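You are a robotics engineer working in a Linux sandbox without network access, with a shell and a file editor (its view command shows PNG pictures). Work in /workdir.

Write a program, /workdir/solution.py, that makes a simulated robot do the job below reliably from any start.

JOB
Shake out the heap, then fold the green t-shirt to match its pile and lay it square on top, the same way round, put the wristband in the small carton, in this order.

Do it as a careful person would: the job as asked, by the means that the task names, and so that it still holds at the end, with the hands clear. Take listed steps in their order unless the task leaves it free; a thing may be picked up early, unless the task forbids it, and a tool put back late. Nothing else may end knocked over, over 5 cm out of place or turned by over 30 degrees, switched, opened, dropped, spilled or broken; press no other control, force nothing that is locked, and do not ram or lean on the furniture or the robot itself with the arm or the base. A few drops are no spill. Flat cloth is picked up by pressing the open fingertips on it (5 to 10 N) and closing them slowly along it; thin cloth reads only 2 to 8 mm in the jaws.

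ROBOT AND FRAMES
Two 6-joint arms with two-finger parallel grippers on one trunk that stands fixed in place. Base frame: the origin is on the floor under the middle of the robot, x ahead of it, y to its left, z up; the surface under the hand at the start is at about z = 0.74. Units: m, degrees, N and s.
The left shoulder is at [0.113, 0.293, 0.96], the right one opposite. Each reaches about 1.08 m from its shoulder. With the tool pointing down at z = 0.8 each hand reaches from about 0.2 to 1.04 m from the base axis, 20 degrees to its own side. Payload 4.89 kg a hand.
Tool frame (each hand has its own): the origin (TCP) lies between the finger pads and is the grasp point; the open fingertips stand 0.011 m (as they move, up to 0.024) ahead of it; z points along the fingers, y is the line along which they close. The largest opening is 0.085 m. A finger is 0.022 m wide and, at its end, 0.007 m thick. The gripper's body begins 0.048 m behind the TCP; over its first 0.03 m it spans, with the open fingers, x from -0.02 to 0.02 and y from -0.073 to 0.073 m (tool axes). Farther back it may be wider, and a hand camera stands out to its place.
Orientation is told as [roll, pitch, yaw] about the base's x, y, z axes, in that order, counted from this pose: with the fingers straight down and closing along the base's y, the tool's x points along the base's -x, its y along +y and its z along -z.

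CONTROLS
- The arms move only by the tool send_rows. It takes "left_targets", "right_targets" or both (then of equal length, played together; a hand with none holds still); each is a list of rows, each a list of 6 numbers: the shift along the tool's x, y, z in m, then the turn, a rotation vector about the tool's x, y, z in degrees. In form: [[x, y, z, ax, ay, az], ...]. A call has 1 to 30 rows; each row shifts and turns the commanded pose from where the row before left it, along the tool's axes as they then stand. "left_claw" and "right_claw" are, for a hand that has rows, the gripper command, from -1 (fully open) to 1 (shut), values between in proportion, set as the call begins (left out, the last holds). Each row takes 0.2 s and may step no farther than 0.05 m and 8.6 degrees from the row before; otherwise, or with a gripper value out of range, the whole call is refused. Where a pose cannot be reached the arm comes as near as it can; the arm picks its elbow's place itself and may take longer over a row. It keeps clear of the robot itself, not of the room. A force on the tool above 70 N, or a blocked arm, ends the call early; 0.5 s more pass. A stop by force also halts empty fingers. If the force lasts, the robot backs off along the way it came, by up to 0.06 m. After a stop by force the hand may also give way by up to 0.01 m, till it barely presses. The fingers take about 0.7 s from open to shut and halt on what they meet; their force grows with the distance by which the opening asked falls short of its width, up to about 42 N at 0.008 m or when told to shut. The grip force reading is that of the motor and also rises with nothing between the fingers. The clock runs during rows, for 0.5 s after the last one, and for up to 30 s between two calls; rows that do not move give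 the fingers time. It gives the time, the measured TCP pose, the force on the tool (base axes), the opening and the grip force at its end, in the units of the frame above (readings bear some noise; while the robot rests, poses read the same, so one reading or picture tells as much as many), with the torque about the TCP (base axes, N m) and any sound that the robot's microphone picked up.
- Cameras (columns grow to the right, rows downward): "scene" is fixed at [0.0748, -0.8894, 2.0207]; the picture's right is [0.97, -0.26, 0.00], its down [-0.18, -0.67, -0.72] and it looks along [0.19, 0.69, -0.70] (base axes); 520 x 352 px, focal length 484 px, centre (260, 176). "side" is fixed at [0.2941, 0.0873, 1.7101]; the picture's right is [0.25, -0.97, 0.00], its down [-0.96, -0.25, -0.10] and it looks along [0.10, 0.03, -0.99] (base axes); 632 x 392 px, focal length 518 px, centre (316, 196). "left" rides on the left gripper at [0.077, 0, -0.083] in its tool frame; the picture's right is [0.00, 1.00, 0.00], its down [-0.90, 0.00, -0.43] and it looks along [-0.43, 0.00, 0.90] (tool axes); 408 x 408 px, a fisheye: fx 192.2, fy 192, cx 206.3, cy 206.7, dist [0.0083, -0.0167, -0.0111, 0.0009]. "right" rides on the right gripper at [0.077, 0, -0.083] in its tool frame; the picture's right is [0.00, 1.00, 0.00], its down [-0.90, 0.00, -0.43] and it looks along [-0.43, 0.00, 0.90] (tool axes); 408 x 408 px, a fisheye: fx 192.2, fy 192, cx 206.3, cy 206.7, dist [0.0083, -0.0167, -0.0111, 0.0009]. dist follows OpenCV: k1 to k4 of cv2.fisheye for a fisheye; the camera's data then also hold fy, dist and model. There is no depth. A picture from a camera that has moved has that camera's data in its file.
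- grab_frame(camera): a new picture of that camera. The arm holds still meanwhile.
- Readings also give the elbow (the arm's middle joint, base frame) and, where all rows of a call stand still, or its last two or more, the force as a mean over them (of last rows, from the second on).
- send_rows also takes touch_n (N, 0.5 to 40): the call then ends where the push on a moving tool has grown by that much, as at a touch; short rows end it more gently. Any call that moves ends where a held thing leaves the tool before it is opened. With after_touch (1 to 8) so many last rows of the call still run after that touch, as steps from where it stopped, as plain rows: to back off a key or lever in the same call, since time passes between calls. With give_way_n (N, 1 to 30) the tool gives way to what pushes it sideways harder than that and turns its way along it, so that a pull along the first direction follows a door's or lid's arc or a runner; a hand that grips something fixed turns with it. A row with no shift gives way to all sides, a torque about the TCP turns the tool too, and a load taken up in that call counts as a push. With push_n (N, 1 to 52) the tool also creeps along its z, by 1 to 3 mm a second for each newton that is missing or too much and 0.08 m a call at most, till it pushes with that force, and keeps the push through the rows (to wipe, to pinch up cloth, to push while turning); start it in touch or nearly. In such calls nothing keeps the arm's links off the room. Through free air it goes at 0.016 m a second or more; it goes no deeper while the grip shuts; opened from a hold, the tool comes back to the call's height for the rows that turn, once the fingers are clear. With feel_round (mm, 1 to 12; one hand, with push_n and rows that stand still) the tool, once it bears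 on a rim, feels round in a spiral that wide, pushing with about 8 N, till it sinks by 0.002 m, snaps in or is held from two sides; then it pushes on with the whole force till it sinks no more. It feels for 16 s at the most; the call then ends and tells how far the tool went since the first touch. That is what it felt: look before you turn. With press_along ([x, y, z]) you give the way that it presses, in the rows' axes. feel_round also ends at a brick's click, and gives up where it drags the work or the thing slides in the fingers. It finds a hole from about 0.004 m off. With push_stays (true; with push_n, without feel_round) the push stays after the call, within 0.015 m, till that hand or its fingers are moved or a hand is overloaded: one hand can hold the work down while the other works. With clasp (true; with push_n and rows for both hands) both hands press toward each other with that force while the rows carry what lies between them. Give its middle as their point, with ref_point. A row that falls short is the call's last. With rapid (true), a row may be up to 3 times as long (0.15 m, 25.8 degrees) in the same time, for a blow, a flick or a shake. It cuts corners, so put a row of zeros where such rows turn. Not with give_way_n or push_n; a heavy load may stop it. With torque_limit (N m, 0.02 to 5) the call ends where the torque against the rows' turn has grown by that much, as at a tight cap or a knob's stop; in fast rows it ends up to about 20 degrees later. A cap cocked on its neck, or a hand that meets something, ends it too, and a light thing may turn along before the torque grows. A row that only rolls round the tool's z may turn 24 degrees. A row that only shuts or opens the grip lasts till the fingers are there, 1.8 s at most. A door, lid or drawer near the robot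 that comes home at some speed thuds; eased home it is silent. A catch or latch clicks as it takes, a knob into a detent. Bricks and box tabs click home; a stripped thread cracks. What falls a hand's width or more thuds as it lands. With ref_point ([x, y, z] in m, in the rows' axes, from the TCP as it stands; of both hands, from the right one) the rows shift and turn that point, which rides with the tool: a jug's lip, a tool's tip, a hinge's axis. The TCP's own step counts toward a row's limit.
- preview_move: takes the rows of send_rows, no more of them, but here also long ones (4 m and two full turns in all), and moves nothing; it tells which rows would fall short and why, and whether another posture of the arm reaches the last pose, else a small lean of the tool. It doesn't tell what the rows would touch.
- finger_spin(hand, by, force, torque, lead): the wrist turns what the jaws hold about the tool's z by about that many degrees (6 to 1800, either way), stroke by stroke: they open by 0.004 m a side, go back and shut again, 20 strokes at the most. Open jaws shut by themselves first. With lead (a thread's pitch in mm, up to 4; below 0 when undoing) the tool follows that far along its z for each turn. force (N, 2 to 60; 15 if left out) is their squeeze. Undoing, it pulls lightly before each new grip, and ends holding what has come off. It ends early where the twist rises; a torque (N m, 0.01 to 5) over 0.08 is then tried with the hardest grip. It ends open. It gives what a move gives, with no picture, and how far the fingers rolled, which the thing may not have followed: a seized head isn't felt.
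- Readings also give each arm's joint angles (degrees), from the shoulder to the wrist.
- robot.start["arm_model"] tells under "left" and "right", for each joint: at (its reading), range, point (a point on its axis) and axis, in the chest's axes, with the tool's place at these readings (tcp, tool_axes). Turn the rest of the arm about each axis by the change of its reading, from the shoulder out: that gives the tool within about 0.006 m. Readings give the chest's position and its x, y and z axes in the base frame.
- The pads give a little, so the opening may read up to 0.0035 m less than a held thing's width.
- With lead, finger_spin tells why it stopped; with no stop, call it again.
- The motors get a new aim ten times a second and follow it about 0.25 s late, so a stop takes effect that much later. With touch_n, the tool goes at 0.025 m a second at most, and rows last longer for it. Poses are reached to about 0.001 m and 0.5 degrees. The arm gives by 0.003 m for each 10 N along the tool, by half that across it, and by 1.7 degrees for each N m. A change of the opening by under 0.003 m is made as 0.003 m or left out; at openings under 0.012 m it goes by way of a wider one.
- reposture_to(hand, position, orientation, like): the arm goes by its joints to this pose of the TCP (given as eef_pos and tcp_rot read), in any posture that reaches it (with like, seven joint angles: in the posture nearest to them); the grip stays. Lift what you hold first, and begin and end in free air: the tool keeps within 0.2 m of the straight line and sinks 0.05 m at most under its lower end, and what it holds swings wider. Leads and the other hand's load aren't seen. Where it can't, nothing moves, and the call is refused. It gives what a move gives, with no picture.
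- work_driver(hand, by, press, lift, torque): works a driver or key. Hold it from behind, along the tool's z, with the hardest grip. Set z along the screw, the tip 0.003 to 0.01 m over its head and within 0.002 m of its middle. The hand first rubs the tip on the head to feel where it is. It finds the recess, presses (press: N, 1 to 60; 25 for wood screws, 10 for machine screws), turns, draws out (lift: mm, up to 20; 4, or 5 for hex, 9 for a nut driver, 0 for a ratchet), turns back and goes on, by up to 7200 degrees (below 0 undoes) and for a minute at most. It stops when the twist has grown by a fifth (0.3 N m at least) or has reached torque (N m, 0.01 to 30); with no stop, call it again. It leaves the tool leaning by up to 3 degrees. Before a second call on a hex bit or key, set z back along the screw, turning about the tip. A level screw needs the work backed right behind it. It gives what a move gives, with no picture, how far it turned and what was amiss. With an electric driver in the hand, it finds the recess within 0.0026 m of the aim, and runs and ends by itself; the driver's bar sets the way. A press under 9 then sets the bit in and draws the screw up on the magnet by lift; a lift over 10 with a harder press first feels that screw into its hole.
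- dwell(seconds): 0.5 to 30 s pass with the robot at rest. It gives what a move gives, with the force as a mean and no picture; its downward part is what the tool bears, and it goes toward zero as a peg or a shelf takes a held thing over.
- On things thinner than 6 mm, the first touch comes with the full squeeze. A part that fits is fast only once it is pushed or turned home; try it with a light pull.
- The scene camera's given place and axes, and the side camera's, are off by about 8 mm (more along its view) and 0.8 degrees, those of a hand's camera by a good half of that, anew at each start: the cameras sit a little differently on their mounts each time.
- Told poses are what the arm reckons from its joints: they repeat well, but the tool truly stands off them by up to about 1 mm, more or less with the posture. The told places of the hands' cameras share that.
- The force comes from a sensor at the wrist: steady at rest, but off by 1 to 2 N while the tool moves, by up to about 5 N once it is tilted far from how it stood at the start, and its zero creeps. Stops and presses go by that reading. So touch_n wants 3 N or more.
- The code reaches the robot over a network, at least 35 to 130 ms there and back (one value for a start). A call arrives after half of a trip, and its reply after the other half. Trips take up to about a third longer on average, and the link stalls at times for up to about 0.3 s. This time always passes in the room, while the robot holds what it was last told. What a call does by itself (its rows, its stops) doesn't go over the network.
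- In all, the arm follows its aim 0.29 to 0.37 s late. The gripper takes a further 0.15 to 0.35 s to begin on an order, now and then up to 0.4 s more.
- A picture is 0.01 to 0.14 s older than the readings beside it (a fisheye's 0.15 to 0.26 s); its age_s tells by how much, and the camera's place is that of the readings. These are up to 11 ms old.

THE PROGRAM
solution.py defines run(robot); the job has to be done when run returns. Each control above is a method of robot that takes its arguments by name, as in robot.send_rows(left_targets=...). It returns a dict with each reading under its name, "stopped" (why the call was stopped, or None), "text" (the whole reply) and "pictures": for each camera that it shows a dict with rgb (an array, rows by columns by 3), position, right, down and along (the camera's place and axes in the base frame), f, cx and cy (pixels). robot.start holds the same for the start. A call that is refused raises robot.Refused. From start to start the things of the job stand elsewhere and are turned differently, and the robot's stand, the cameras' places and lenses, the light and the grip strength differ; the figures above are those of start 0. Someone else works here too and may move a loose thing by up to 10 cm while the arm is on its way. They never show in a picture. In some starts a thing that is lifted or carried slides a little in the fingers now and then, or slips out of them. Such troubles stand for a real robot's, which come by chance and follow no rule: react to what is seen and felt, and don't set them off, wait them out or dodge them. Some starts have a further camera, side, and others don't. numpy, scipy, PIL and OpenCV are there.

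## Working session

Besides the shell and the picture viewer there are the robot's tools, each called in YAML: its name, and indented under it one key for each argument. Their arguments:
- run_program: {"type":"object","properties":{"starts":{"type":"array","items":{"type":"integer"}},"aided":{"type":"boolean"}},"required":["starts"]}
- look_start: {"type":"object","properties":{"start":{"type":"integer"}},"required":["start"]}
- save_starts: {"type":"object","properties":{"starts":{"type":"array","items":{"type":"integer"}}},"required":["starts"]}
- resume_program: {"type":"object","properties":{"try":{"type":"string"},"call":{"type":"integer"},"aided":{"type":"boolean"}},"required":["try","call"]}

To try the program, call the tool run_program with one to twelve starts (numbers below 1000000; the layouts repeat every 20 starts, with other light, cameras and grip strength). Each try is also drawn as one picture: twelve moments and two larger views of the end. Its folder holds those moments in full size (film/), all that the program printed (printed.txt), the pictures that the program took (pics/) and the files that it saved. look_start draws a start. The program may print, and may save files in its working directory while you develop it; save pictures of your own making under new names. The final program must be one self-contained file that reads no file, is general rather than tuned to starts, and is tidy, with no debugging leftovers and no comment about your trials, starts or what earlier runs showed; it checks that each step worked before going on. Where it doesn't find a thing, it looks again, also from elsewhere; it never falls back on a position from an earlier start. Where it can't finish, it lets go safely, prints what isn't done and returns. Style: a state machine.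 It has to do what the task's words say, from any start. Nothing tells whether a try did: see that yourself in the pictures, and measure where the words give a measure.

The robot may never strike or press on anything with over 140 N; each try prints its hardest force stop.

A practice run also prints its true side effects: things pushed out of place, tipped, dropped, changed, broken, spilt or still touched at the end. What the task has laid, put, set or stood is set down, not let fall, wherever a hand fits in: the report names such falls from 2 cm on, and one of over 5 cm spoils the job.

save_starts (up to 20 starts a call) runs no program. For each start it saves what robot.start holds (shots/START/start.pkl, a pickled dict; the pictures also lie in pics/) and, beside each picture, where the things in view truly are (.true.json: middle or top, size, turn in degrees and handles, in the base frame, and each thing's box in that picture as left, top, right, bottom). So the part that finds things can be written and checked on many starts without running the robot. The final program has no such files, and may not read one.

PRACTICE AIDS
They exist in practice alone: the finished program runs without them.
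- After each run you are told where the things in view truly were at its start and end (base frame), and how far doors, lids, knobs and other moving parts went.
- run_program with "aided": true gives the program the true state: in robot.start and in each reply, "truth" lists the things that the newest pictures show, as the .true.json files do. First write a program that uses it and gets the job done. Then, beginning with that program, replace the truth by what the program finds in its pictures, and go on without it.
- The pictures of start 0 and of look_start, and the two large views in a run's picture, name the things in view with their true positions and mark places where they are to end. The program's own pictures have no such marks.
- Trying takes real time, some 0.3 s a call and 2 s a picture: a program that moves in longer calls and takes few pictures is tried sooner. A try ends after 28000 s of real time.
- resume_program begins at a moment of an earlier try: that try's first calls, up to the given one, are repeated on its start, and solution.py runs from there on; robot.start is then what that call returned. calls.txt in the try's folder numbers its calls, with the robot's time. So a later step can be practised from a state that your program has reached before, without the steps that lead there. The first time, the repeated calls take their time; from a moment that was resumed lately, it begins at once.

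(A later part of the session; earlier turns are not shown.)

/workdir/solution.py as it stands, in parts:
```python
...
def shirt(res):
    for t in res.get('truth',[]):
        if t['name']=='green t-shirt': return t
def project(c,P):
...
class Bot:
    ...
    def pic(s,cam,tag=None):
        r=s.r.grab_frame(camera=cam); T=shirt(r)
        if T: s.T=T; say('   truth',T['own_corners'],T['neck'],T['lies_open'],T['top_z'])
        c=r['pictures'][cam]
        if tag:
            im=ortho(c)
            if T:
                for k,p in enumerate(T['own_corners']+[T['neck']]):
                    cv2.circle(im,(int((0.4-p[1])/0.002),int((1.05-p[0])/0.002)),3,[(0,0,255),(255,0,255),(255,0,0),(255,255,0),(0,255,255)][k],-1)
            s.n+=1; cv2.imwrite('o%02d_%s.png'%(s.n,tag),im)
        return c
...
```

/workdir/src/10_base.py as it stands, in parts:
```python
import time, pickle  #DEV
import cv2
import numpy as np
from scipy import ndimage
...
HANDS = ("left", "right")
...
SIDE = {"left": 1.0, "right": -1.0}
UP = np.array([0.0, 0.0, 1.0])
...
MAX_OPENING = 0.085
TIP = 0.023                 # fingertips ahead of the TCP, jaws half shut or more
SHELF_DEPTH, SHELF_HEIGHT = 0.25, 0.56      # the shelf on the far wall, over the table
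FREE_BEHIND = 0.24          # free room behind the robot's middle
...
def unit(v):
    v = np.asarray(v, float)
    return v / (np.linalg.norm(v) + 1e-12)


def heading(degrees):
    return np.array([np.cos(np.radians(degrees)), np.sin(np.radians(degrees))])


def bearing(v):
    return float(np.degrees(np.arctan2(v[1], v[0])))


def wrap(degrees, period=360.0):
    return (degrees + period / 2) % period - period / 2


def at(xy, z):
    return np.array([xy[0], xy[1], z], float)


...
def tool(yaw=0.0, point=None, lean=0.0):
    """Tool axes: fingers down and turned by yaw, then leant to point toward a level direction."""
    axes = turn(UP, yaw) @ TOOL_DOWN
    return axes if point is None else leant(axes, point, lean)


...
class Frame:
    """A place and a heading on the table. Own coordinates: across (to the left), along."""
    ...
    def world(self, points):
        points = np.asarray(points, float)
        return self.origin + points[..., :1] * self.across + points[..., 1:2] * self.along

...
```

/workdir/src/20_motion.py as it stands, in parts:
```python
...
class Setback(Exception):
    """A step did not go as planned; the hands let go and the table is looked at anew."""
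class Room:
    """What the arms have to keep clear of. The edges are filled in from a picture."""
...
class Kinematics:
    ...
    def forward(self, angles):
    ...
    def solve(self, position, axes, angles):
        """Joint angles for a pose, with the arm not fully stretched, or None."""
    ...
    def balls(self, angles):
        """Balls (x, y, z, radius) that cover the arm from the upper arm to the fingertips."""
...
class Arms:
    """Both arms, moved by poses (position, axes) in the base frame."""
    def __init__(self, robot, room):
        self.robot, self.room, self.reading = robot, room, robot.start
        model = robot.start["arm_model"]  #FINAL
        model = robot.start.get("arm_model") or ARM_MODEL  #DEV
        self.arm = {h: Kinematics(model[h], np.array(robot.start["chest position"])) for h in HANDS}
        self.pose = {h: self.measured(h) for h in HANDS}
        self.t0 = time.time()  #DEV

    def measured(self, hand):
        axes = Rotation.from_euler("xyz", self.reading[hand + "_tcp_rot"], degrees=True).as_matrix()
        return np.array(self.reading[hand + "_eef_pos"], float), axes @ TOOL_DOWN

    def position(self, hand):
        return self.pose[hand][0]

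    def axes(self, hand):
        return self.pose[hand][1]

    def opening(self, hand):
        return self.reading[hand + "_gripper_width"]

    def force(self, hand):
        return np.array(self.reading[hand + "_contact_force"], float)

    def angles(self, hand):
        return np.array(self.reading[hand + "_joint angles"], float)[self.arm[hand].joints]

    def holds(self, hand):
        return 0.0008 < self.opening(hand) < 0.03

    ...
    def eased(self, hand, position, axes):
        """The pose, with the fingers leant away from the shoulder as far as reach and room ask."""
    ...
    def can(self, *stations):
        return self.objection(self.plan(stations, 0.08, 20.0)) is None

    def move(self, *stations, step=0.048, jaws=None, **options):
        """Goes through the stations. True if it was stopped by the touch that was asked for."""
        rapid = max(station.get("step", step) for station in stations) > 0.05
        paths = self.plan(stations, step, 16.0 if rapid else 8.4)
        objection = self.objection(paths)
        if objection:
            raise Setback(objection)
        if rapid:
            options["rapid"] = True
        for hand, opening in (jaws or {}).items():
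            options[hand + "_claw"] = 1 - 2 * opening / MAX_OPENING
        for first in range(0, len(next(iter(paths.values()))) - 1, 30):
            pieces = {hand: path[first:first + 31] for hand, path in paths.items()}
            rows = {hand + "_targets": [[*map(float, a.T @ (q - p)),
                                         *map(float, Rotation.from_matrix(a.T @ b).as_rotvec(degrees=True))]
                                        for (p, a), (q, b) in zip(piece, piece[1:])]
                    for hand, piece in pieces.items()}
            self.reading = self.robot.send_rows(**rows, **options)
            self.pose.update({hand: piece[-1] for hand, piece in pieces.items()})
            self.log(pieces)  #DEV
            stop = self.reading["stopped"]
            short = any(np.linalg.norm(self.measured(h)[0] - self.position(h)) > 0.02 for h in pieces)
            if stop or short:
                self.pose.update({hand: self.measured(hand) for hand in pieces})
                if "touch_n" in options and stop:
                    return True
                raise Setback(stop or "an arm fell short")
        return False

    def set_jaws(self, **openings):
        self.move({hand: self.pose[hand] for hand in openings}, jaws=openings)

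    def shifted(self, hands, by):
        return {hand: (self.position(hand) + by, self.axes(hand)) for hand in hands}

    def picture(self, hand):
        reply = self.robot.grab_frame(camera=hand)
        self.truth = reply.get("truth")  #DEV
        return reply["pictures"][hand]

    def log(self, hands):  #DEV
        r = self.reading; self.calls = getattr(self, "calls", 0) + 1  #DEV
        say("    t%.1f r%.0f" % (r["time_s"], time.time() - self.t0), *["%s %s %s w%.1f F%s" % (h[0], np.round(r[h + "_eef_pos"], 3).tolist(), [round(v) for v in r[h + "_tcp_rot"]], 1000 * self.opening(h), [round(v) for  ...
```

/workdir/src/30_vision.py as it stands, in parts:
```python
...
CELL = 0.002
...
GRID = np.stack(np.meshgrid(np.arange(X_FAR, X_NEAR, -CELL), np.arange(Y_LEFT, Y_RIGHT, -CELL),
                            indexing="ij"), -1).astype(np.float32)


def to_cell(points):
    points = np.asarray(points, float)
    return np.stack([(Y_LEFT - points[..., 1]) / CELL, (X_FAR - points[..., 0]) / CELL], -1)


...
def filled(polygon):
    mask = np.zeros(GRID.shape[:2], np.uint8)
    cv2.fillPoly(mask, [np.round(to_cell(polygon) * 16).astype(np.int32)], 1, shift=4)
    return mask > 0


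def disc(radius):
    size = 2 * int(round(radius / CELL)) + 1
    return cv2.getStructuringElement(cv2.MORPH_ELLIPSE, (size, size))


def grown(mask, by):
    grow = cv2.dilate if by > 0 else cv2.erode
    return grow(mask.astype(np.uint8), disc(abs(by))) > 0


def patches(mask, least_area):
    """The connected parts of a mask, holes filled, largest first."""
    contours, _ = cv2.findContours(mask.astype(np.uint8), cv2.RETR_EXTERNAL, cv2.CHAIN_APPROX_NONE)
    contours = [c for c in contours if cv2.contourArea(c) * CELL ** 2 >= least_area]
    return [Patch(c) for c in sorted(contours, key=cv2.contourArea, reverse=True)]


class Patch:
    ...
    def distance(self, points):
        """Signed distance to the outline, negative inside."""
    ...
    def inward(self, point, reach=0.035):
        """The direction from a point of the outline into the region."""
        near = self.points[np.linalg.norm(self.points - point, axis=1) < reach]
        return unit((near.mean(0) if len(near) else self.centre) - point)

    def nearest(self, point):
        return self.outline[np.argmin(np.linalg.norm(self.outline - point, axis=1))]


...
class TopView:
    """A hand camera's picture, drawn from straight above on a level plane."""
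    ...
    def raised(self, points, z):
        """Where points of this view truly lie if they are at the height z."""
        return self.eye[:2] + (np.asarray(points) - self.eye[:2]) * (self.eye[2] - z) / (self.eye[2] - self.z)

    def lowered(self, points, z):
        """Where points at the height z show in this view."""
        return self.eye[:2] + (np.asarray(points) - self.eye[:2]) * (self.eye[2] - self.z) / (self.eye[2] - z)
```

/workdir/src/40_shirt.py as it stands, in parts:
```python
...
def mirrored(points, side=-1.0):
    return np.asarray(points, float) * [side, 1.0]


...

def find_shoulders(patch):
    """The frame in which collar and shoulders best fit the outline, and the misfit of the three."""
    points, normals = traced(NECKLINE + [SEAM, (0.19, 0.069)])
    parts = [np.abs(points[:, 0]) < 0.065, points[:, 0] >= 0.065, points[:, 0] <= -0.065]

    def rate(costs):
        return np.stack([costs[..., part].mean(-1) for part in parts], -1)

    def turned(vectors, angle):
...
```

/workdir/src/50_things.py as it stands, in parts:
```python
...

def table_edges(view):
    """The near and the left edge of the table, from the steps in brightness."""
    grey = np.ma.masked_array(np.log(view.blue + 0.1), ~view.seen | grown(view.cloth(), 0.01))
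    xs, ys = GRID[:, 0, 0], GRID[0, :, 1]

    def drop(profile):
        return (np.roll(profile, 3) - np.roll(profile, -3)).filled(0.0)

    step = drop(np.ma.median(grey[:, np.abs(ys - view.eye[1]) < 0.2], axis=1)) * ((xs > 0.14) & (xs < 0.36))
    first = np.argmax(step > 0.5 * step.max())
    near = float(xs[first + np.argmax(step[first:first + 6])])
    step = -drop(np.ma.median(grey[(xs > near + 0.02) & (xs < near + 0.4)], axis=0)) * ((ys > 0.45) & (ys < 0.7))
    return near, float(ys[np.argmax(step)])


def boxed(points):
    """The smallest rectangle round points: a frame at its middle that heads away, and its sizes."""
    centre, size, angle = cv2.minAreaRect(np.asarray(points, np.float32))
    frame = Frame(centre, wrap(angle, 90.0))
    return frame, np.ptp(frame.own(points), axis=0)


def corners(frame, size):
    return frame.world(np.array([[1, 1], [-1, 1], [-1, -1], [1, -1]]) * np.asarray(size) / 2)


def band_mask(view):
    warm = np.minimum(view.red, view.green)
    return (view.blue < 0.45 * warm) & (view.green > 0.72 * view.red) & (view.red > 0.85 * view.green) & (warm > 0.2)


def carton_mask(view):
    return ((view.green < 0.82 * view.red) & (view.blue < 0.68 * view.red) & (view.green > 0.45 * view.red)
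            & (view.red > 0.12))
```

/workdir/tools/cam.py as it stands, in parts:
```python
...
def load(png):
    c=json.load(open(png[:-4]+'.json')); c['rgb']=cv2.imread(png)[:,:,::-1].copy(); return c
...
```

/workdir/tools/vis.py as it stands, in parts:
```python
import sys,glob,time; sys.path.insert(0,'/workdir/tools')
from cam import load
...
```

View /workdir/tmp/m.png

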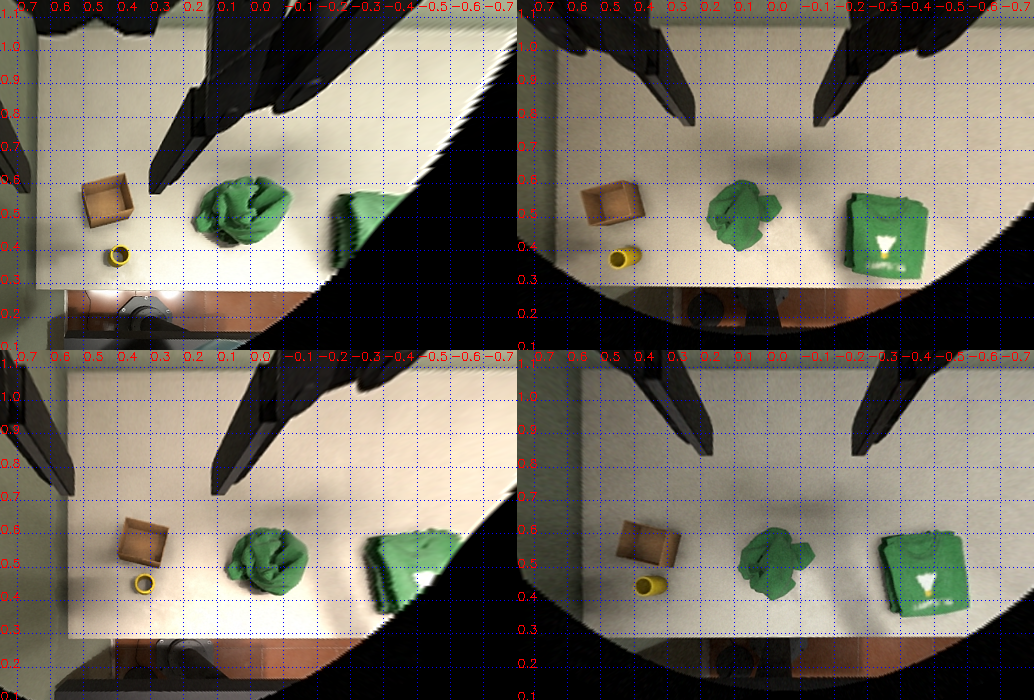

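```bash
cd /workdir && python - <<'E'
p='src/50_things.py'; s=open(p).read()
a=s.index('def table_edges'); b=s.index('def boxed')
s=s[:a]+'''def table_edges(view):
    """The near and the left edge of the table, from the steps in brightness."""
    grey = np.where(view.seen & ~grown(view.cloth(), 0.01), np.log(view.blue + 0.1), np.inf)
    xs, ys = GRID[:, 0, 0], GRID[0, :, 1]

    def drops(lines):
        counts = np.isfinite(lines).sum(1)
        profile = np.where(counts > 20, np.sort(lines, 1)[np.arange(len(lines)), counts // 3], np.nan)
        return np.nan_to_num(np.roll(profile, 3) - np.roll(profile, -3))

    step = drops(grey[:, np.abs(ys - view.eye[1]) < 0.3]) * ((xs > 0.14) & (xs < 0.36))
    first = np.argmax(step > 0.5 * step.max())
    near = float(xs[first + np.argmax(step[first:first + 6])])
    step = -drops(grey[(xs > near + 0.02) & (xs < near + 0.4)].T) * ((ys > 0.45) & (ys < 0.7))
    return near, float(ys[np.argmax(step)])


'''+s[b:]
s=s.replace('''    return (view.blue < 0.45 * warm) & (view.green > 0.72 * view.red) & (view.red > 0.85 * view.green) & (warm > 0.2)
''','''    mask = (view.blue < 0.55 * warm) & (view.green > 0.78 * view.red) & (view.red > 0.85 * view.green) & (warm > 0.12)
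    return cv2.morphologyEx(mask.astype(np.uint8), cv2.MORPH_CLOSE, disc(0.008)) > 0
''')
s+='''def print_of(view, patch):
    """The points of the pale print that lie within a patch of cloth."""
    pale = view.red > 0.5 * (np.median(view.red[patch.mask]) + np.median(view.red[grown(patch.mask, 0.03) & ~patch.mask]))
    return GRID[pale & grown(patch.mask, -0.012)].astype(float)


'''
open(p,'w').write(s)
E
cat > src/60_job.py <<'E'
# ----------------------------------------------------------------------- job

class Job:
    """The state machine: each state does one step, checks it and returns the next state."""

    def __init__(self, robot):
        self.room = Room()
        self.arms = Arms(robot, self.room)
        self.middle = 0.0           # y of the middle of the free room on the table
        self.pile = self.pile_size = self.pile_top = self.pile_mask = None
        self.view = self.shirt = self.pick = self.shoulders = None
        self.tries = Counter()
        self.undone = ["shaking out the heap", "folding the t-shirt", "laying it on its pile",
                       "putting the wristband in the carton"]

    def run(self):
        state = self.survey
        state = self.resumed(state)  #DEV
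        while state:
            self.tries[state.__name__] += 1
            self.checkpoint(state)  #DEV
            if self.tries[state.__name__] > PATIENCE.get(state.__name__, 6):
                break
            try:
                state = state()
            except Setback as setback:
                print(f"{state.__name__}: {setback}")
                say("SETBACK", setback)  #DEV
                self.let_go()
                state = self.assess if self.pile else self.survey
        self.let_go()
        print("Not done: " + "; ".join(self.undone) if self.undone else "Done.")

    # ------------------------------------------------------------ moves

    def look_pose(self, hand):
        return np.array([self.room.near + 0.33, self.middle + (0.05 if hand == "left" else -0.41),
                         self.room.table + 0.41]), tool()

    def withdraw(self, *hands):
        """Takes the hands up and to where their cameras overlook the table."""
        arms = self.arms
        clear = {h: arms.eased(h, at(arms.position(h), max(arms.position(h)[2], self.room.table + 0.15)), arms.axes(h))
                 for h in hands}
        arms.move(clear, {h: self.look_pose(h) for h in hands}, step=FAST)

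    def let_go(self):
        """Sets down what the hands hold and takes them clear, as far as that can be done."""
        arms = self.arms
        for attempt in (
                lambda held: arms.move({h: (at(arms.position(h), self.room.table + 0.09), arms.axes(h)) for h in held}),
                lambda held: arms.set_jaws(**{h: PINCH for h in held})):
            holding = [h for h in HANDS if arms.holds(h)]
            try:
                if holding:
                    attempt(holding)
            except Setback:
                pass
        for hands in (HANDS, HANDS[:1], HANDS[1:], HANDS[:1]):
            try:
                if any(np.linalg.norm(arms.position(h) - self.look_pose(h)[0]) > 0.01 for h in hands):
                    self.withdraw(*hands)
            except Setback:
                pass

    def grip_pose(self, hand, point, inward, z):
        """Fingers down, closing along inward, with the camera toward the hand's own side."""
        yaw = wrap(bearing(inward) - 90 + 60 * SIDE[hand], 180) - 60 * SIDE[hand]
        return at(point, z + TIP), tool(yaw)

    def pinch(self, grips, opening=None, inset=0.010, z=None):
        """Pinches edges of the cloth. A grip is a point of the edge and the direction into the cloth."""
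        arms, z = self.arms, self.room.table if z is None else z
        opening = opening or PINCH
        todo = list(grips)
        for attempt in range(2):
            poses = {h: self.grip_pose(h, grips[h][0] + (inset + 0.01 * attempt) * grips[h][1], grips[h][1],
                                       z - 0.001 * attempt) for h in todo}

            def above(height):
                return {h: (position + height * UP, axes) for h, (position, axes) in poses.items()}

            arms.move(dict(above(0.04 if attempt else 0.11), step=FAST), above(0.02), dict(above(0.0), step=0.01),
                      jaws={h: opening for h in todo})
            arms.set_jaws(**{h: 0.0 for h in todo})
            todo = [h for h in todo if not arms.holds(h)]
            if not todo:
                return
            arms.move(arms.shifted(todo, 0.04 * UP))
        raise Setback("the cloth was missed")

    def check_grip(self, *hands):
        if not all(self.arms.holds(hand) for hand in hands):
            raise Setback("the cloth slipped out")

    def release(self, *hands):
        self.arms.set_jaws(**{hand: PINCH for hand in hands})
        self.withdraw(*hands)

    def abreast(self, centre, z, angle, span, lean=0.0):
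        """Both hands on a level line that runs from the right one to the left one at that angle."""
        half = heading(angle) * span / 2
        return {hand: (at(centre + SIDE[hand] * half, z),
                       tool(wrap(angle - self.twist[hand]), heading(angle - 90), lean)) for hand in HANDS}

    def stretch(self, centre, z, angle, span, longest):
        """Parts the hands till the cloth between them is taut, and gives their distance."""
        arms = self.arms
        while span < longest:
            span += 0.015
            arms.move(self.abreast(centre, z, angle, span))
            self.check_grip(*HANDS)
            if (arms.force("right") - arms.force("left"))[:2] @ heading(angle) > 2 * TAUT:
                break
        return span

    # ------------------------------------------------------------ looks

    def look(self, hand="left", z=None):
        self.view = TopView(self.arms.picture(hand), self.room.table + 0.003 if z is None else z)
        return self.view

    def on_table(self):
        return (GRID[..., 0] > self.room.near + 0.006) & (GRID[..., 1] < self.room.left - 0.006)

    def find_pile(self):
        """The pile, from straight above: a frame at its middle that heads toward the collar."""
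        view = self.look("right", self.pile_top or self.room.table + 0.04)
        best = None
        for patch in patches(view.cloth(), 0.03):
            frame, size = boxed(patch.outline)
            fill = patch.area / np.prod(size)
            if fill > 0.82 and max(size) < 0.33 and (best is None or patch.centre[1] < best[0].centre[1]):
                best = patch, frame, size
        if best is None:
            return False
        patch, frame, size = best
        self.pile, self.pile_size = frame, size
        say("pile", frame.origin.round(3), round(frame.angle, 1), size.round(3), [(t["centre"], t["size"], t["yaw"]) for t in self.arms.truth or [] if t["name"].startswith("folded")])  #DEV
        return True

    def find_shirt(self):
        """The largest piece of cloth in the left camera's view that is not the pile."""
        view = self.look()
        rim = corners(self.pile, self.pile_size + 0.012)
        hull = cv2.convexHull(np.vstack([rim, view.lowered(rim, self.pile_top)]).astype(np.float32))[:, 0]
        cloth = grown(grown(view.cloth() & ~filled(hull), -0.004), 0.004)
        found = patches(cloth, 0.008)
        if not found:
            raise Setback("the t-shirt is not in view")
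        self.shirt = found[0]
        self.draw()  #DEV
        return self.shirt

    def height_at(self, hand, point, expected):
        """Feels for the height of what lies under a point."""
        arms = self.arms
        arms.move({hand: (at(point, expected + TIP + 0.03), tool())}, step=FAST, jaws={hand: 0.0})
        if not arms.move({hand: (at(point, expected + TIP - 0.03), tool())}, step=0.003, touch_n=4.0):
            raise Setback("nothing was felt")
        height = arms.position(hand)[2] - SHUT_TIP + GIVE * arms.force(hand)[2]
        say("height", round(height, 4))  #DEV
        return height

    # ------------------------------------------------------------ states

    def survey(self):
        """Finds the table, the pile and the free room between it and the other things."""
        arms, room = self.arms, self.room
        self.middle = 0.04 * (self.tries["survey"] % 3 - 1)
        arms.move({h: self.look_pose(h) for h in HANDS}, step=FAST, jaws={h: MAX_OPENING for h in HANDS})
        view = self.look()
        room.near, room.left = table_edges(view)
        room.far = room.near + TABLE_DEPTH
        things = patches((band_mask(view) | carton_mask(view)) & self.on_table(), 0.001)
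        if not things or not self.find_pile():
            return self.survey
        left = min(view.raised(thing.outline, room.table + 0.05)[:, 1].min() for thing in things)
        self.middle = (left + corners(self.pile, self.pile_size)[:, 1].max()) / 2
        self.pile_top = self.height_at("right", self.pile.origin, room.table + 0.045)
        arms.move(arms.shifted(["right"], 0.06 * UP), step=FAST)
        room.table = self.height_at("right", [room.near + 0.48, self.middle - 0.15], room.table)
        self.withdraw(*HANDS)
        say("room", vars(room), "middle", self.middle, "left", left)  #DEV
        return self.assess

    def assess(self):
        """Looks how the t-shirt lies and chooses the next step toward having it flat."""
        shirt = self.find_shirt()
        frame, costs, hinges = find_shoulders(shirt)
        face_up = len(print_of(self.view, shirt)) * CELL ** 2 > 0.0004
        say("assess area %.3f" % shirt.area, "costs", costs.round(2), frame.origin.round(3), round(frame.angle), "face_up", face_up)  #DEV
        if shirt.area > 0.06 and costs[0] < 0.5 and costs[1:].max() < 0.6:
            self.shoulders = frame, hinges, face_up
            if shirt.area > 0.125 and not face_up and abs(frame.angle) < 30: return None  #DEV
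            return self.spread
        reach = np.linalg.norm(shirt.outline - shirt.centre, axis=1)
        sharp = np.array([np.mean(shirt.distance(point + RING) > 0) for point in shirt.outline])
        point = shirt.outline[np.argmax(reach + 0.15 * sharp)]
        self.pick = point, shirt.inward(point)
        return self.shake

    def shake(self):
        """Lifts the heap by one end, shakes it and draws it out along the table."""
        arms, room = self.arms, self.room
        arms.move({"left": (at([room.near + 0.25, self.middle + 0.33], room.table + 0.36), tool())}, step=FAST)
        self.pinch({"right": self.pick})
        top = np.array([room.near + 0.33, min(self.middle + 0.04, 0.03), room.table + 0.55])
        stations = [arms.shifted(["right"], 0.15 * UP), {"right": (top, tool()), "step": FAST}, {"rows": 1}]
        for drop in (0.1, 0.0) * 2:
            stations += [{"right": (top - drop * UP, tool()), "step": 0.12}, {"rows": 1}]
        arms.move(*stations)
        self.check_grip("right")
        end = np.array([room.near + 0.47, self.middle - 0.41, room.table + 0.05])
        arms.move({"right": (end, tool()), "left": self.look_pose("left")})
        self.check_grip("right")
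        shirt = self.find_shirt()
        point = shirt.outline[np.argmax(np.linalg.norm(shirt.outline - end[:2], axis=1))]
        self.pick = point, unit(shirt.inward(point) + unit(end[:2] - point))
        say("line", np.linalg.norm(point - end[:2]).round(3))  #DEV
        if np.linalg.norm(point - end[:2]) > 0.41:
            return self.pull_apart
        self.release("right")
        return self.shake

    def pull_apart(self):
        """Takes the end that hung lowest in the other hand, and lays the cloth down taut."""
        arms, room = self.arms, self.room
        self.pinch({"left": self.pick})
        self.twist = {"left": 90.0, "right": 90.0}
        span = np.linalg.norm(arms.position("left") - arms.position("right"))
        y, high = self.middle - 0.03, room.table + 0.36
        centre = np.array([room.near + 0.24, y])
        arms.move(arms.shifted(HANDS, 0.15 * UP), self.abreast(centre, high, 90, span + 0.01))
        span = self.stretch(centre, high, 90, span + 0.01, 0.58)
        self.debug("scene")  #DEV
        arms.move(self.abreast([room.near + 0.17, y], high - 0.04, 90, span),
                  self.abreast([room.near + 0.45, y], room.table + 0.06, 90, span),
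                  self.abreast([room.near + 0.49, y], room.table + 0.035, 90, span))
        self.check_grip(*HANDS)
        self.release(*HANDS)
        self.pinches = 0
        return self.assess

    def spread(self):
        """Takes the t-shirt by its shoulders, shakes it and lays it out, on its face if the hands can."""
        arms, room = self.arms, self.room
        frame, hinges, face_up = self.shoulders
        out = VARIANT(self)  #DEV
        grips = [(self.shirt.nearest(hinge.world(mirrored(np.subtract(SEAM, COLLAR) * out, side))), hinge.along)
                 for side, hinge in zip((1, -1), hinges)]
        angle = wrap(frame.angle + (-90 if face_up else 90))
        crosswise = abs(wrap(angle - 90)) > 105
        if face_up != crosswise:
            grips.reverse()
        self.pinch(dict(zip(HANDS, grips)))
        span = np.linalg.norm(arms.position("left") - arms.position("right"))
        self.twist = {"left": 180.0, "right": 0.0}
        high = room.table + 0.5
        centre = np.array([room.near + 0.33, self.middle])
        line = bearing(arms.position("left") - arms.position("right"))
        line = 90 + wrap(line - 90)
        arms.move(arms.shifted(HANDS, 0.12 * UP), self.abreast(centre, high - 0.2, (line + 90) / 2, span - 0.01),
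                  self.abreast(centre, high, 90, span - 0.01))
        span = self.stretch(centre, high, 90, span - 0.01, span + 0.06)
        stations = []
        for swing in (0.05, -0.05, 0.05, 0.0):
            stations += [dict(self.abreast(centre + [swing, 0], high - abs(swing), 90, span), step=0.13), {"rows": 1}]
        arms.move(*stations, {"rows": 3})
        self.check_grip(*HANDS)
        self.debug("scene")  #DEV
        if crosswise:
            x = room.near + 0.31
            arms.move(self.abreast([x, self.middle + 0.1], high - 0.06, CROSS, span),
                      self.abreast([x, self.middle - 0.17], room.table + 0.06, CROSS, span),
                      self.abreast([x, self.middle - 0.21], room.table + 0.035, CROSS, span))
        else:
            arms.move(self.abreast([room.near + 0.42, self.middle], high - 0.02, 90, span, 40),
                      self.abreast([room.near + 0.60, self.middle], room.table + 0.44, 90, span, 50),
                      self.abreast([room.near + 0.16, self.middle], room.table + 0.07, 90, span, 10),
                      self.abreast([room.near + 0.10, self.middle], room.table + 0.033, 90, span))
        self.check_grip(*HANDS)
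        self.release(*HANDS)
        return self.assess

    def resumed(self, state):  #DEV
        import glob  #DEV
        start = self.arms.reading  #DEV
        self.layout = int(np.argmin(np.linalg.norm(np.array(LAYOUTS) - start["left_eef_pos"], axis=1)))  #DEV
        if start["time_s"] > 0.5:  #DEV
            for name in sorted(glob.glob("/workdir/runs/*/ck_*.pkl"))[::-1]:  #DEV
                key = pickle.load(open(name, "rb"))  #DEV
                if abs(key[0] - start["time_s"]) < 1.5 and np.allclose(key[1], start["left_eef_pos"] + start["right_eef_pos"], atol=0.002) and RESUME_FROM in name:  #DEV
                    say("resumed from", name)  #DEV
                    vars(self.room).update(key[3]); vars(self).update({k: Frame(*v[1:]) if isinstance(v, tuple) and v[:1] == ("F",) else v for k, v in key[4].items()})  #DEV
                    self.tries = Counter()  #DEV
                    return getattr(self, RESUME_STATE or key[2])  #DEV
            raise RuntimeError("no checkpoint")  #DEV
        return state  #DEV

    def checkpoint(self, state):  #DEV
        r = self.arms.reading  #DEV
        say("==", state.__name__, "t", r["time_s"], "calls", self.arms.calls)  #DEV
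        keep = {k: ("F", v.origin, v.angle) if isinstance(v, Frame) else v for k, v in vars(self).items() if k not in ("room", "arms", "view", "shirt", "shoulders", "tries", "fit")}  #DEV
        pickle.dump((r["time_s"], list(r["left_eef_pos"]) + list(r["right_eef_pos"]), state.__name__, vars(self.room), keep), open("ck_%03d.pkl" % self.arms.calls, "wb"))  #DEV

    def debug(self, camera):  #DEV
        self.arms.picture(camera)  #DEV

    def draw(self, *marks, name=""):  #DEV
        im = np.clip(self.view.colour[:, :, ::-1] * 200, 0, 255).astype("u1").copy()  #DEV
        T = [t for t in self.arms.truth or [] if t["name"] == "green t-shirt"]  #DEV
        if T: say("   truth", {k: v for k, v in T[0].items() if k not in ("box", "name", "corners")})  #DEV
        for pts, col, rad in ([(self.shirt.outline[::3], (255, 0, 0), 0)] if self.shirt else []) + [(m, (0, 0, 255), 1) for m in marks] + [(np.array(t["own_corners"] + [t["neck"]])[:, :2], (0, 255, 255), 2) for t in T if "own_corners" in t]:  #DEV
            for p in np.atleast_2d(to_cell(pts)): cv2.circle(im, (int(round(p[0])), int(round(p[1]))), rad, col, -1)  #DEV
        cv2.imwrite("v%03d%s.png" % (self.arms.calls, name), im[70:490, 140:690])  #DEV


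def run(robot):
    Job(robot).run()
E
python - <<'E'
p='/workdir/src/10_base.py'; s=open(p).read()
s=s.replace("import cv2\n","from collections import Counter\n\nimport cv2\n")
s=s.replace("SHELF_DEPTH, SHELF_HEIGHT","""SHUT_TIP = 0.0245
GIVE = 0.0003               # the arm's give along the tool, m per N
PINCH = 0.045               # the opening from which an edge of cloth is pinched
TAUT = 2.0                  # the pull at which cloth counts as taut, N
FAST = 0.085                # the length of a row through free air
TABLE_DEPTH = 0.80
SHELF_DEPTH, SHELF_HEIGHT""")
s=s.replace("\n\ndef say","""PATIENCE = {"assess": 30, "shake": 10, "spread": 8}     # how often a state is entered at most


def say""",1)
open(p,'w').write(s)
p='/workdir/src/20_motion.py'; s=open(p).read()
s=s.replace("        self.t0 = time.time()  #DEV","        self.t0, self.calls = time.time(), 0  #DEV")
s=s.replace('''        self.truth = reply.get("truth")  #DEV''','''        self.truth = reply.get("truth"); self.calls += 1  #DEV''')
s=s.replace('self.calls = getattr(self, "calls", 0) + 1','self.calls += 1').replace('"    t%.1f r%.0f" % (r','"    #%d t%.1f r%.0f" % (self.calls, r')
open(p,'w').write(s)
p='/workdir/src/30_vision.py'; s=open(p).read()
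s=s.replace('''indexing="ij"), -1).astype(np.float32)
''','''indexing="ij"), -1).astype(np.float32)
RING = 0.035 * np.array([heading(angle) for angle in range(0, 360, 10)])
''')
open(p,'w').write(s)
E
cat > src/55_exp.py <<'E'
RESUME_FROM, RESUME_STATE = "", None  #DEV
PATIENCE.update(spread=3, shake=4)  #DEV
CROSS = 160  #DEV
def VARIANT(job): return (0.55, 1.0, 1.4)[job.layout % 3]  #DEV
E
cat > tools/build.py <<'E'
import glob,sys,re
final='final' in sys.argv
out=[]
for f in sorted(glob.glob('/workdir/src/[0-9]*.py')):
    for l in open(f):
        t=l.rstrip('\n')
        if t.endswith('#DEV'):
            if not final: out.append(t)
        elif t.endswith('#FINAL'):
            if final: out.append(t[:-6].rstrip())
        else: out.append(t)
s='\n'.join(out)+'\n'
if final:
    s=re.sub(r'\n{4,}','\n\n\n',s); s=re.sub(r'\n\n\n(    )',r'\n\n\1',s).lstrip('\n')
open(sys.argv[2] if len(sys.argv)>2 else '/workdir/solution.py','w').write(s)
compile(s,'s','exec'); print(len(s.split('\n')),'lines')
E
cat > tools/mock.py <<'E'
# kinematic mock robot: replays given pictures
import sys,pickle,os,numpy as np
sys.path.insert(0,'/workdir/tools')
from cam import load
from scipy.spatial.transform import Rotation as Rot
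G={}; exec(open('/workdir/solution.py').read(),G)
class Mock:
    class Refused(Exception): pass
    def __init__(s,layout,pics):
        s.start=pickle.load(open(f'/workdir/shots/{layout}/start.pkl','rb')); s.r={k:v for k,v in s.start.items() if k!='pictures'}
        s.A=G['Arms'](s,G['Room']()); s.pose=dict(s.A.pose); s.q={h:s.A.angles(h) for h in G['HANDS']}; s.pics=list(pics); s.t=0
    def reply(s,stop=None):
        for h in s.pose:
            p,R=s.pose[h]; s.r[h+'_eef_pos']=p.tolist(); s.r[h+'_tcp_rot']=Rot.from_matrix(R@G['TOOL_DOWN']).as_euler('xyz',degrees=True).tolist()
            q=s.q[h]; s.r[h+'_joint angles']=[q[0],q[1],0,*q[2:]]
        s.r['time_s']=s.t; s.r['stopped']=stop; s.r['text']=''; return dict(s.r)
    def send_rows(s,**k):
        stop=None
        for h in s.pose:
            rows=k.get(h+'_targets')
            if not rows: continue
            assert len(rows)<=30
            for r in rows:
                m=3 if k.get('rapid') else 1
                assert np.linalg.norm(r[:3])<=0.05*m and np.linalg.norm(r[3:])<=8.6*m,r
                p,R=s.pose[h]; s.pose[h]=(p+R@r[:3],R@Rot.from_rotvec(r[3:],degrees=True).as_matrix())
                s.q[h]=s.A.arm[h].solve(*s.pose[h],s.q[h]); assert s.q[h] is not None
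                if 'touch_n' in k and s.pose[h][0][2]<(0.8055 if s.pose[h][0][1]<-0.3 and s.pose[h][0][0]<0.62 else 0.765): stop='touch'; break
            if h+'_claw' in k: s.r[h+'_gripper_width']=max((1-k[h+'_claw'])/2*0.085,0.004 if 'touch_n' in k or s.pose[h][0][2]<0.78 else 0)
            n=len(rows)
        s.t+=0.2*n+0.6
        return s.reply(stop)
    def grab_frame(s,camera):
        r=s.reply(); r['pictures']={camera:load(s.pics.pop(0)) if camera in s.pose else None}; return r
E
python tools/build.py && cat > tmp/t2.py <<'E'
import sys,os,glob; sys.path.insert(0,'/workdir/tools')
from mock import *
os.makedirs('/workdir/tmp/mock',exist_ok=True); os.chdir('/workdir/tmp/mock')
for f in glob.glob('*'): os.remove(f)
n=int(sys.argv[1])
L=sorted(glob.glob(f'/workdir/runs/004_start{n}/pics/*_left.png')); R=sorted(glob.glob(f'/workdir/runs/004_start{n}/pics/*_right.png'))
m=Mock(n,[f'/workdir/shots/{n}/pics/000_left.png',R[1],f'/workdir/shots/{n}/pics/000_right.png',L[1],L[3],L[3]])
try: G['run'](m)
except IndexError: pass
print(open('log.txt').read())
E
python tmp/t2.py 12 | cut -c1-190
```

```text
856 lines
survey: the left arm would meet the room at [0.51 0.05 1.15]
shake: the left arm would meet the room at [0.5  0.13 1.13]
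spread: the left arm would meet the room at [0.57 0.09 1.24]
spread: the left arm would meet the room at [0.57 0.09 1.24]
spread: the left arm would meet the room at [0.57 0.09 1.24]
== survey t 0.0 calls 0
    #1 t1.6 r0 l [0.51, 0.05, 1.15] [0, 0, 0] w85.0 F[0, 0, 0] r [0.51, -0.41, 1.15] [0, 0, 0] w85.0 F[0, 0, 0]  
pile [ 0.42  -0.438] 0.0 [0.204 0.224] []
    #4 t3.0 r0 r [0.42, -0.438, 0.838] [0, 0, 0] w0.0 F[0, 0, 0]  
    #5 t7.8 r0 r [0.42, -0.438, 0.804] [0, 0, 0] w0.0 F[0, 0, 0] touch 
height 0.7792
    #6 t8.6 r0 r [0.42, -0.438, 0.864] [0, 0, 0] w0.0 F[0, 0, 0]  
    #7 t10.2 r0 r [0.722, -0.184, 0.793] [0, 0, 0] w0.0 F[0, 0, 0]  
    #8 t15.0 r0 r [0.722, -0.184, 0.764] [0, 0, 0] w0.0 F[0, 0, 0] touch 
height 0.7399
SETBACK the left arm would meet the room at [0.51 0.05 1.15]
    #9 t17.0 r0 r [0.572, -0.444, 1.15] [0, 0, 0] w0.0 F[0, 0, 0]  
== assess t 17.0 calls 9
assess area 0.029 costs [0.26 0.7  0.79] [0.519 0.045] 236 face_up False
== shake t 17.0 calls 10
SETBACK the left arm would meet the room at [0.5  0.13 1.13]
== assess t 17.0 calls 10
assess area 0.060 costs [0.24 0.23 0.33] [ 0.711 -0.228] 183 face_up False
== spread t 17.0 calls 11
    #12 t20.0 r0 l [0.67, -0.124, 0.763] [0, 0, -81] w45.0 F[0, 0, 0] r [0.698, -0.343, 0.763] [0, 0, 108] w45.0 F[0, 0, 0]  
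    #13 t20.8 r0 l [0.67, -0.124, 0.763] [0, 0, -81] w4.0 F[0, 0, 0] r [0.698, -0.343, 0.763] [0, 0, 108] w4.0 F[0, 0, 0]  
    #14 t24.2 r0 l [0.572, 0.072, 1.24] [0, 0, -90] w4.0 F[0, 0, 0] r [0.572, -0.139, 1.24] [0, 0, 90] w4.0 F[0, 0, 0]  
    #15 t25.0 r0 l [0.572, 0.079, 1.24] [0, 0, -90] w4.0 F[0, 0, 0] r [0.572, -0.147, 1.24] [0, 0, 90] w4.0 F[0, 0, 0]  
    #16 t25.8 r0 l [0.572, 0.087, 1.24] [0, 0, -90] w4.0 F[0, 0, 0] r [0.572, -0.154, 1.24] [0, 0, 90] w4.0 F[0, 0, 0]  
SETBACK the left arm would meet the room at [0.57 0.09 1.24]
    #17 t26.6 r0 l [0.572, 0.087, 1.24] [0, 0, -90] w45.0 F[0, 0, 0] r [0.572, -0.154, 1.24] [0, 0, 90] w45.0 F[0, 0, 0]  
    #18 t28.6 r0 l [0.572, 0.016, 1.15] [0, 0, 0] w45.0 F[0, 0, 0] r [0.572, -0.444, 1.15] [0, 0, 0] w45.0 F[0, 0, 0]  
== assess t 28.600000000000005 calls 18
assess area 0.100 costs [0.23 0.17 0.14] [ 0.663 -0.175] 140 face_up True
== spread t 28.600000000000005 calls 19
    #20 t32.0 r1 l [0.703, -0.071, 0.763] [0, 0, -130] w45.0 F[0, 0, 0] r [0.569, -0.237, 0.763] [0, 0, 50] w45.0 F[0, 0, 0]  
    #21 t32.8 r1 l [0.703, -0.071, 0.763] [0, 0, -130] w4.0 F[0, 0, 0] r [0.569, -0.237, 0.763] [0, 0, 50] w4.0 F[0, 0, 0]  
    #22 t36.0 r1 l [0.572, 0.068, 1.24] [0, 0, -90] w4.0 F[0, 0, 0] r [0.572, -0.135, 1.24] [0, 0, 90] w4.0 F[0, 0, 0]  
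    #23 t36.8 r1 l [0.572, 0.075, 1.24] [0, 0, -90] w4.0 F[0, 0, 0] r [0.572, -0.143, 1.24] [0, 0, 90] w4.0 F[0, 0, 0]  
    #24 t37.6 r1 l [0.572, 0.083, 1.24] [0, 0, -90] w4.0 F[0, 0, 0] r [0.572, -0.15, 1.24] [0, 0, 90] w4.0 F[0, 0, 0]  
SETBACK the left arm would meet the room at [0.57 0.09 1.24]
    #25 t38.4 r1 l [0.572, 0.083, 1.24] [0, 0, -90] w45.0 F[0, 0, 0] r [0.572, -0.15, 1.24] [0, 0, 90] w45.0 F[0, 0, 0]  
    #26 t40.4 r1 l [0.572, 0.016, 1.15] [0, 0, 0] w45.0 F[0, 0, 0] r [0.572, -0.444, 1.15] [0, 0, 0] w45.0 F[0, 0, 0]  
== assess t 40.4 calls 26
assess area 0.100 costs [0.23 0.17 0.14] [ 0.663 -0.175] 140 face_up True
== spread t 40.4 calls 27
    #28 t43.8 r1 l [0.703, -0.071, 0.763] [0, 0, -130] w45.0 F[0, 0, 0] r [0.569, -0.237, 0.763] [0, 0, 50] w45.0 F[0, 0, 0]  
    #29 t44.6 r1 l [0.703, -0.071, 0.763] [0, 0, -130] w4.0 F[0, 0, 0] r [0.569, -0.237, 0.763] [0, 0, 50] w4.0 F[0, 0, 0]  
    #30 t47.8 r1 l [0.572, 0.068, 1.24] [0, 0, -90] w4.0 F[0, 0, 0] r [0.572, -0.135, 1.24] [0, 0, 90] w4.0 F[0, 0, 0]  
    #31 t48.6 r1 l [0.572, 0.075, 1.24] [0, 0, -90] w4.0 F[0, 0, 0] r [0.572, -0.143, 1.24] [0, 0, 90] w4.0 F[0, 0, 0]  
    #32 t49.4 r1 l [0.572, 0.083, 1.24] [0, 0, -90] w4.0 F[0, 0, 0] r [0.572, -0.15, 1.24] [0, 0, 90] w4.0 F[0, 0, 0]  
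SETBACK the left arm would meet the room at [0.57 0.09 1.24]
    #33 t50.2 r1 l [0.572, 0.083, 1.24] [0, 0, -90] w45.0 F[0, 0, 0] r [0.572, -0.15, 1.24] [0, 0, 90] w45.0 F[0, 0, 0]  
    #34 t52.2 r1 l [0.572, 0.016, 1.15] [0, 0, 0] w45.0 F[0, 0, 0] r [0.572, -0.444, 1.15] [0, 0, 0] w45.0 F[0, 0, 0]  
== assess t 52.19999999999999 calls 34
```

```bash
cd /workdir && cat > tmp/t3.py <<'E'
import sys,os,glob; sys.path.insert(0,'/workdir/tools')
from mock import *
globals().update(G)
m=Mock(12,[]); A=m.A
np.set_printoptions(precision=3,suppress=True,linewidth=150)
for p,R in [((0.51,0.05,1.15),tool()),((0.57,0.09,1.24),tool(-90)),((0.57,0.15,1.24),tool(-90)),((0.5,0.3,1.1),tool()),((0.4,0.3,0.8),tool()),((0.33,0.1,0.77),tool(-90)),((0.47,0.36,0.8),tool())]:
    q=A.arm['left'].solve(np.array(p),R,A.angles('left')); B=A.arm['left'].balls(q)
    print(p,q); 
    print('  ymax per link',(B[:,1]+B[:,3]).reshape(-1,8).max(1)); print('  xmin',(B[:,0]-B[:,3]).reshape(-1,8).min(1))
    print(A.arm['left'].forward(q)[2].ravel())
for s in range(20):
    m=Mock(s,[]); B=m.A.arm['left'].balls(m.A.angles('left')); print(s,round((B[:,1]+B[:,3]).max(),3),end='; ')
E
python tmp/t3.py; grep -h "leant\|blocked" runs/00[23]*/*.txt | cut -c1-400 | head; cat tools/clear.py
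```

```text
(0.51, 0.05, 1.15) [26.12  10.183 77.824 88.011 89.998 26.12 ]
  ymax per link [0.435 0.56  0.543 0.271 0.139 0.093 0.11  0.065 0.07 ]
  xmin [-0.056  0.062  0.137  0.375  0.375  0.467  0.485  0.495  0.41 ]
[ 0.06   0.42   0.96  -0.001  0.296  0.96   0.124  0.38   1.378  0.476  0.208  1.392  0.42   0.094  1.392  0.51   0.05   1.292]
(0.57, 0.09, 1.24) [ 20.149  16.005  57.178  73.188  89.998 -69.851]
  ymax per link [0.428 0.558 0.541 0.307 0.169 0.133 0.115 0.105 0.19 ]
  xmin [-0.043  0.106  0.168  0.431  0.431  0.527  0.51   0.555  0.55 ]
[0.06  0.42  0.96  0.012 0.29  0.96  0.168 0.373 1.369 0.52  0.244 1.482 0.476 0.124 1.482 0.57  0.09  1.382]
(0.57, 0.15, 1.24) [ 14.457  11.354  63.066  74.423  89.998 -75.543]
  ymax per link [0.447 0.581 0.564 0.362 0.22  0.193 0.175 0.165 0.25 ]
  xmin [-0.03   0.077  0.127  0.428  0.428  0.527  0.51   0.555  0.55 ]
[0.06  0.42  0.96  0.025 0.286 0.96  0.139 0.392 1.377 0.505 0.298 1.482 0.473 0.175 1.482 0.57  0.15  1.382]
(0.5, 0.3, 1.1) [ -1.842  -7.305 103.105  95.802  89.998  -1.842]
  ymax per link [0.466 0.604 0.587 0.489 0.345 0.343 0.36  0.315 0.32 ]
  xmin [-0.049 -0.06  -0.043  0.35   0.355  0.457  0.475  0.485  0.4  ]
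[0.06  0.42  0.96  0.064 0.282 0.96  0.006 0.411 1.382 0.396 0.424 1.342 0.4   0.297 1.342 0.5   0.3   1.242]
(0.4, 0.3, 0.8) [ -2.445   5.458 144.903 150.37   89.999  -2.444]
  ymax per link [0.47  0.607 0.59  0.488 0.345 0.343 0.36  0.315 0.32 ]
  xmin [0.011 0.033 0.05  0.248 0.255 0.357 0.375 0.385 0.3  ]
[0.06  0.42  0.96  0.066 0.282 0.96  0.101 0.415 1.383 0.294 0.423 1.042 0.3   0.296 1.042 0.4   0.3   0.942]
(0.33, 0.1, 0.77) [ 31.155  17.392 137.028 154.427  89.999 -58.844]
  ymax per link [0.403 0.522 0.505 0.323 0.197 0.143 0.125 0.115 0.2  ]
  xmin [-0.067  0.103  0.188  0.199  0.199  0.287  0.27   0.315  0.31 ]
[ 0.06   0.42   0.96  -0.012  0.302  0.96   0.165  0.348  1.366  0.31   0.261  1.012  0.244  0.152  1.012  0.33   0.1    0.912]
(0.47, 0.36, 0.8) [-10.571  11.661 136.679 148.351  89.998 -10.571]
  ymax per link [0.484 0.62  0.603 0.531 0.405 0.403 0.42  0.375 0.38 ]
  xmin [0.03  0.06  0.077 0.299 0.326 0.427 0.445 0.455 0.37 ]
[0.06  0.42  0.96  0.085 0.284 0.96  0.146 0.429 1.376 0.348 0.467 1.043 0.371 0.342 1.043 0.47  0.36  0.943]
0 0.552; 1 0.549; 2 0.596; 3 0.596; 4 0.576; 5 0.553; 6 0.546; 7 0.545; 8 0.584; 9 0.551; 10 0.568; 11 0.563; 12 0.547; 13 0.593; 14 0.548; 15 0.554; 16 0.56; 17 0.583; 18 0.58; 19 0.598; look t=1.8 real=1 ('l', [0.3939, 0.3206, 1.1369], [-0.1, -28.2, 0.2], 0.0851, [-1.6, 2.2, 1.6]) ('r', [0.478, -0.2672, 0.9866], [0.2, 8.0, 0.0], 0.0851, [0.0, -0.6, 0.5]) stopped in row 7 (left hand): the arm was blocked (forearm on something outside); the commanded pose is now the measured one
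the left forearm leant on something, up to 49 N
stopped in row 7 (left hand): the arm was blocked (forearm on something outside); the commanded pose is now the measured one
['stopped', 'text', 'time_s', 'left_eef_pos', 'left_tcp_rot', 'left_contact_force', 'left_wrist_torque', 'left_gripper_width', 'left_gripper_force', 'left_joint angles', 'left_elbow', 'right_eef_pos', 'right_tcp_rot', 'right_contact_force', 'right_wrist_torque', 'right_gripper_width', 'right_gripper_force', 'right_joint angles', 'right_elbow', "left joints allow a turn about the tool's z of", "rig
 t=1.8 real=2 ('l', [0.3939, 0.3206, 1.1369], [-0.1, -28.2, 0.2], 0.0851, [-1.6, 2.2, 1.6]) ('r', [0.478, -0.2672, 0.9866], [0.2, 8.0, 0.0], 0.0851, [0.0, -0.6, 0.5]) stopped in row 7 (left hand): the arm was blocked (forearm on something outside); the commanded pose is now the measured one
 t=1.8 real=2 ('l', [0.3939, 0.3206, 1.1369], [-0.1, -28.2, 0.2], 0.0851, [-1.6, 2.2, 1.6]) ('r', [0.478, -0.2672, 0.9866], [0.2, 8.0, 0.0], 0.0851, [0.0, -0.6, 0.5]) stopped in row 7 (left hand): the arm was blocked (forearm on something outside); the commanded pose is now the measured one
over t=4.1 real=3 ('l', [0.4213, 0.3334, 1.1189], [-29.2, -12.1, 2.8], 0.0851, [-0.5, -0.3, 2.9]) ('r', [0.4629, -0.1236, 0.9773], [0.1, 3.6, 0.0], 0.0851, [1.0, -0.4, -0.1]) stopped in row 6 (left hand): the arm was blocked; the commanded pose is now the measured one
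the left forearm leant on something, up to 29 N
import sys; sys.path.insert(0,'/workdir/tools')
from kin import *
def spheres(a,q):
    t,R,P,A=a.fk(q)
    side=P[1]-P[0]; side[2]=0; side/=np.linalg.norm(side)
    w=t-0.242*R[:,2]; el=P[2]-0.131*side; n=(P[3]-P[4])/np.linalg.norm(P[3]-P[4]); m=(w-P[4])/np.linalg.norm(w-P[4])
    segs=[(P[0],P[1]+0.015*side,0.065),(P[1],P[2],0.055),(P[2]+0.015*side,el,0.062),(el,P[3],0.045),(P[3]+0.02*n,P[4],0.045),(P[4]-0.02*m,w,0.045),(w-0.02*R[:,2],t-0.1*R[:,2],0.043),
          (t-0.07*R[:,2]-0.04*R[:,1],t-0.07*R[:,2]+0.04*R[:,1],0.025),(t-0.07*R[:,2],t,0.02),(t-0.1*R[:,2],t-0.09*R[:,2]+0.08*R[:,0],0.02)]
    C=[];r=[]
    for p,q_,rad in segs:
        k=int(np.linalg.norm(p-q_)/0.03)+2
        C.append(np.linspace(p,q_,k)); r+= [rad]*k
    return np.vstack(C),np.array(r)
def clr(pl,Rl,pr,Rr):
    S=[]
    for h,p,R in(('left',pl,Rl),('right',pr,Rr)):
        q,ok=ARMS[h].ik(np.array(p,float),R)
        if not ok: return np.nan
        S.append(spheres(ARMS[h],q))
    D=np.linalg.norm(S[0][0][:,None]-S[1][0][None],axis=2)-S[0][1][:,None]-S[1][1][None]
    return D.min()
if __name__=='__main__':
    for ang in (-45,-30,-15,0,15,30,45):
        # ang: direction from collar to hem
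        e=np.array([np.cos(np.radians(ang)),np.sin(np.radians(ang)),0]); u=np.array([-e[1],e[0],0]); c=np.array([0.58,-0.04,0.765])
        out=[]
        for s in (1,-1):
            for near,far in (('L','R'),('R','L')):
                v=[]
                for un,uf,z in ((0.24,0.14,0),(0.1,0.1,0.1),(-0.04,0.06,0)):
                    pn=c-0.1*e+s*un*u+[0,0,z]; pf=c+0.21*e+s*uf*u+[0,0,z/3]
                    R=rpy(0,0,ang)
                    v.append(clr(pn,R,pf,R) if near=='L' else clr(pf,R,pn,R))
                out.append('%s near%s %5.2f'%('left ' if s>0 else 'right',near,np.min(v)))
        print(ang,out)
    for ang in (-60,-40,-20,0,20,40,60,90):
        e=np.array([np.cos(np.radians(ang)),np.sin(np.radians(ang)),0]); u=np.array([-e[1],e[0],0]); c=np.array([0.5,-0.04,0.765])
        print('pair',ang,[round(clr(c+d*u,rpy(0,0,ang),c-d*u,rpy(0,0,ang)),3) for d in (0.07,0.085,0.15)])
    for ang in (-20,0,20):
        e=np.array([np.cos(np.radians(ang)),np.sin(np.radians(ang)),0]); u=np.array([-e[1],e[0],0])
        for c in ([0.56,-0.46,0.82],[0.62,-0.45,0.82],[0.33,-0.46,1.03],[0.28,-0.46,1.03]):
            c=np.array(c); Z=Rot.from_euler('z',ang,degrees=True).as_matrix()
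            print('pile',ang,c,[round(clr(c+0.075*u,Z@rpy(-t,0,0),c-0.075*u,Z@rpy(t2,0,0)),3) for t,t2 in ((0,0),(15,0),(30,0),(45,0),(30,15))])
```

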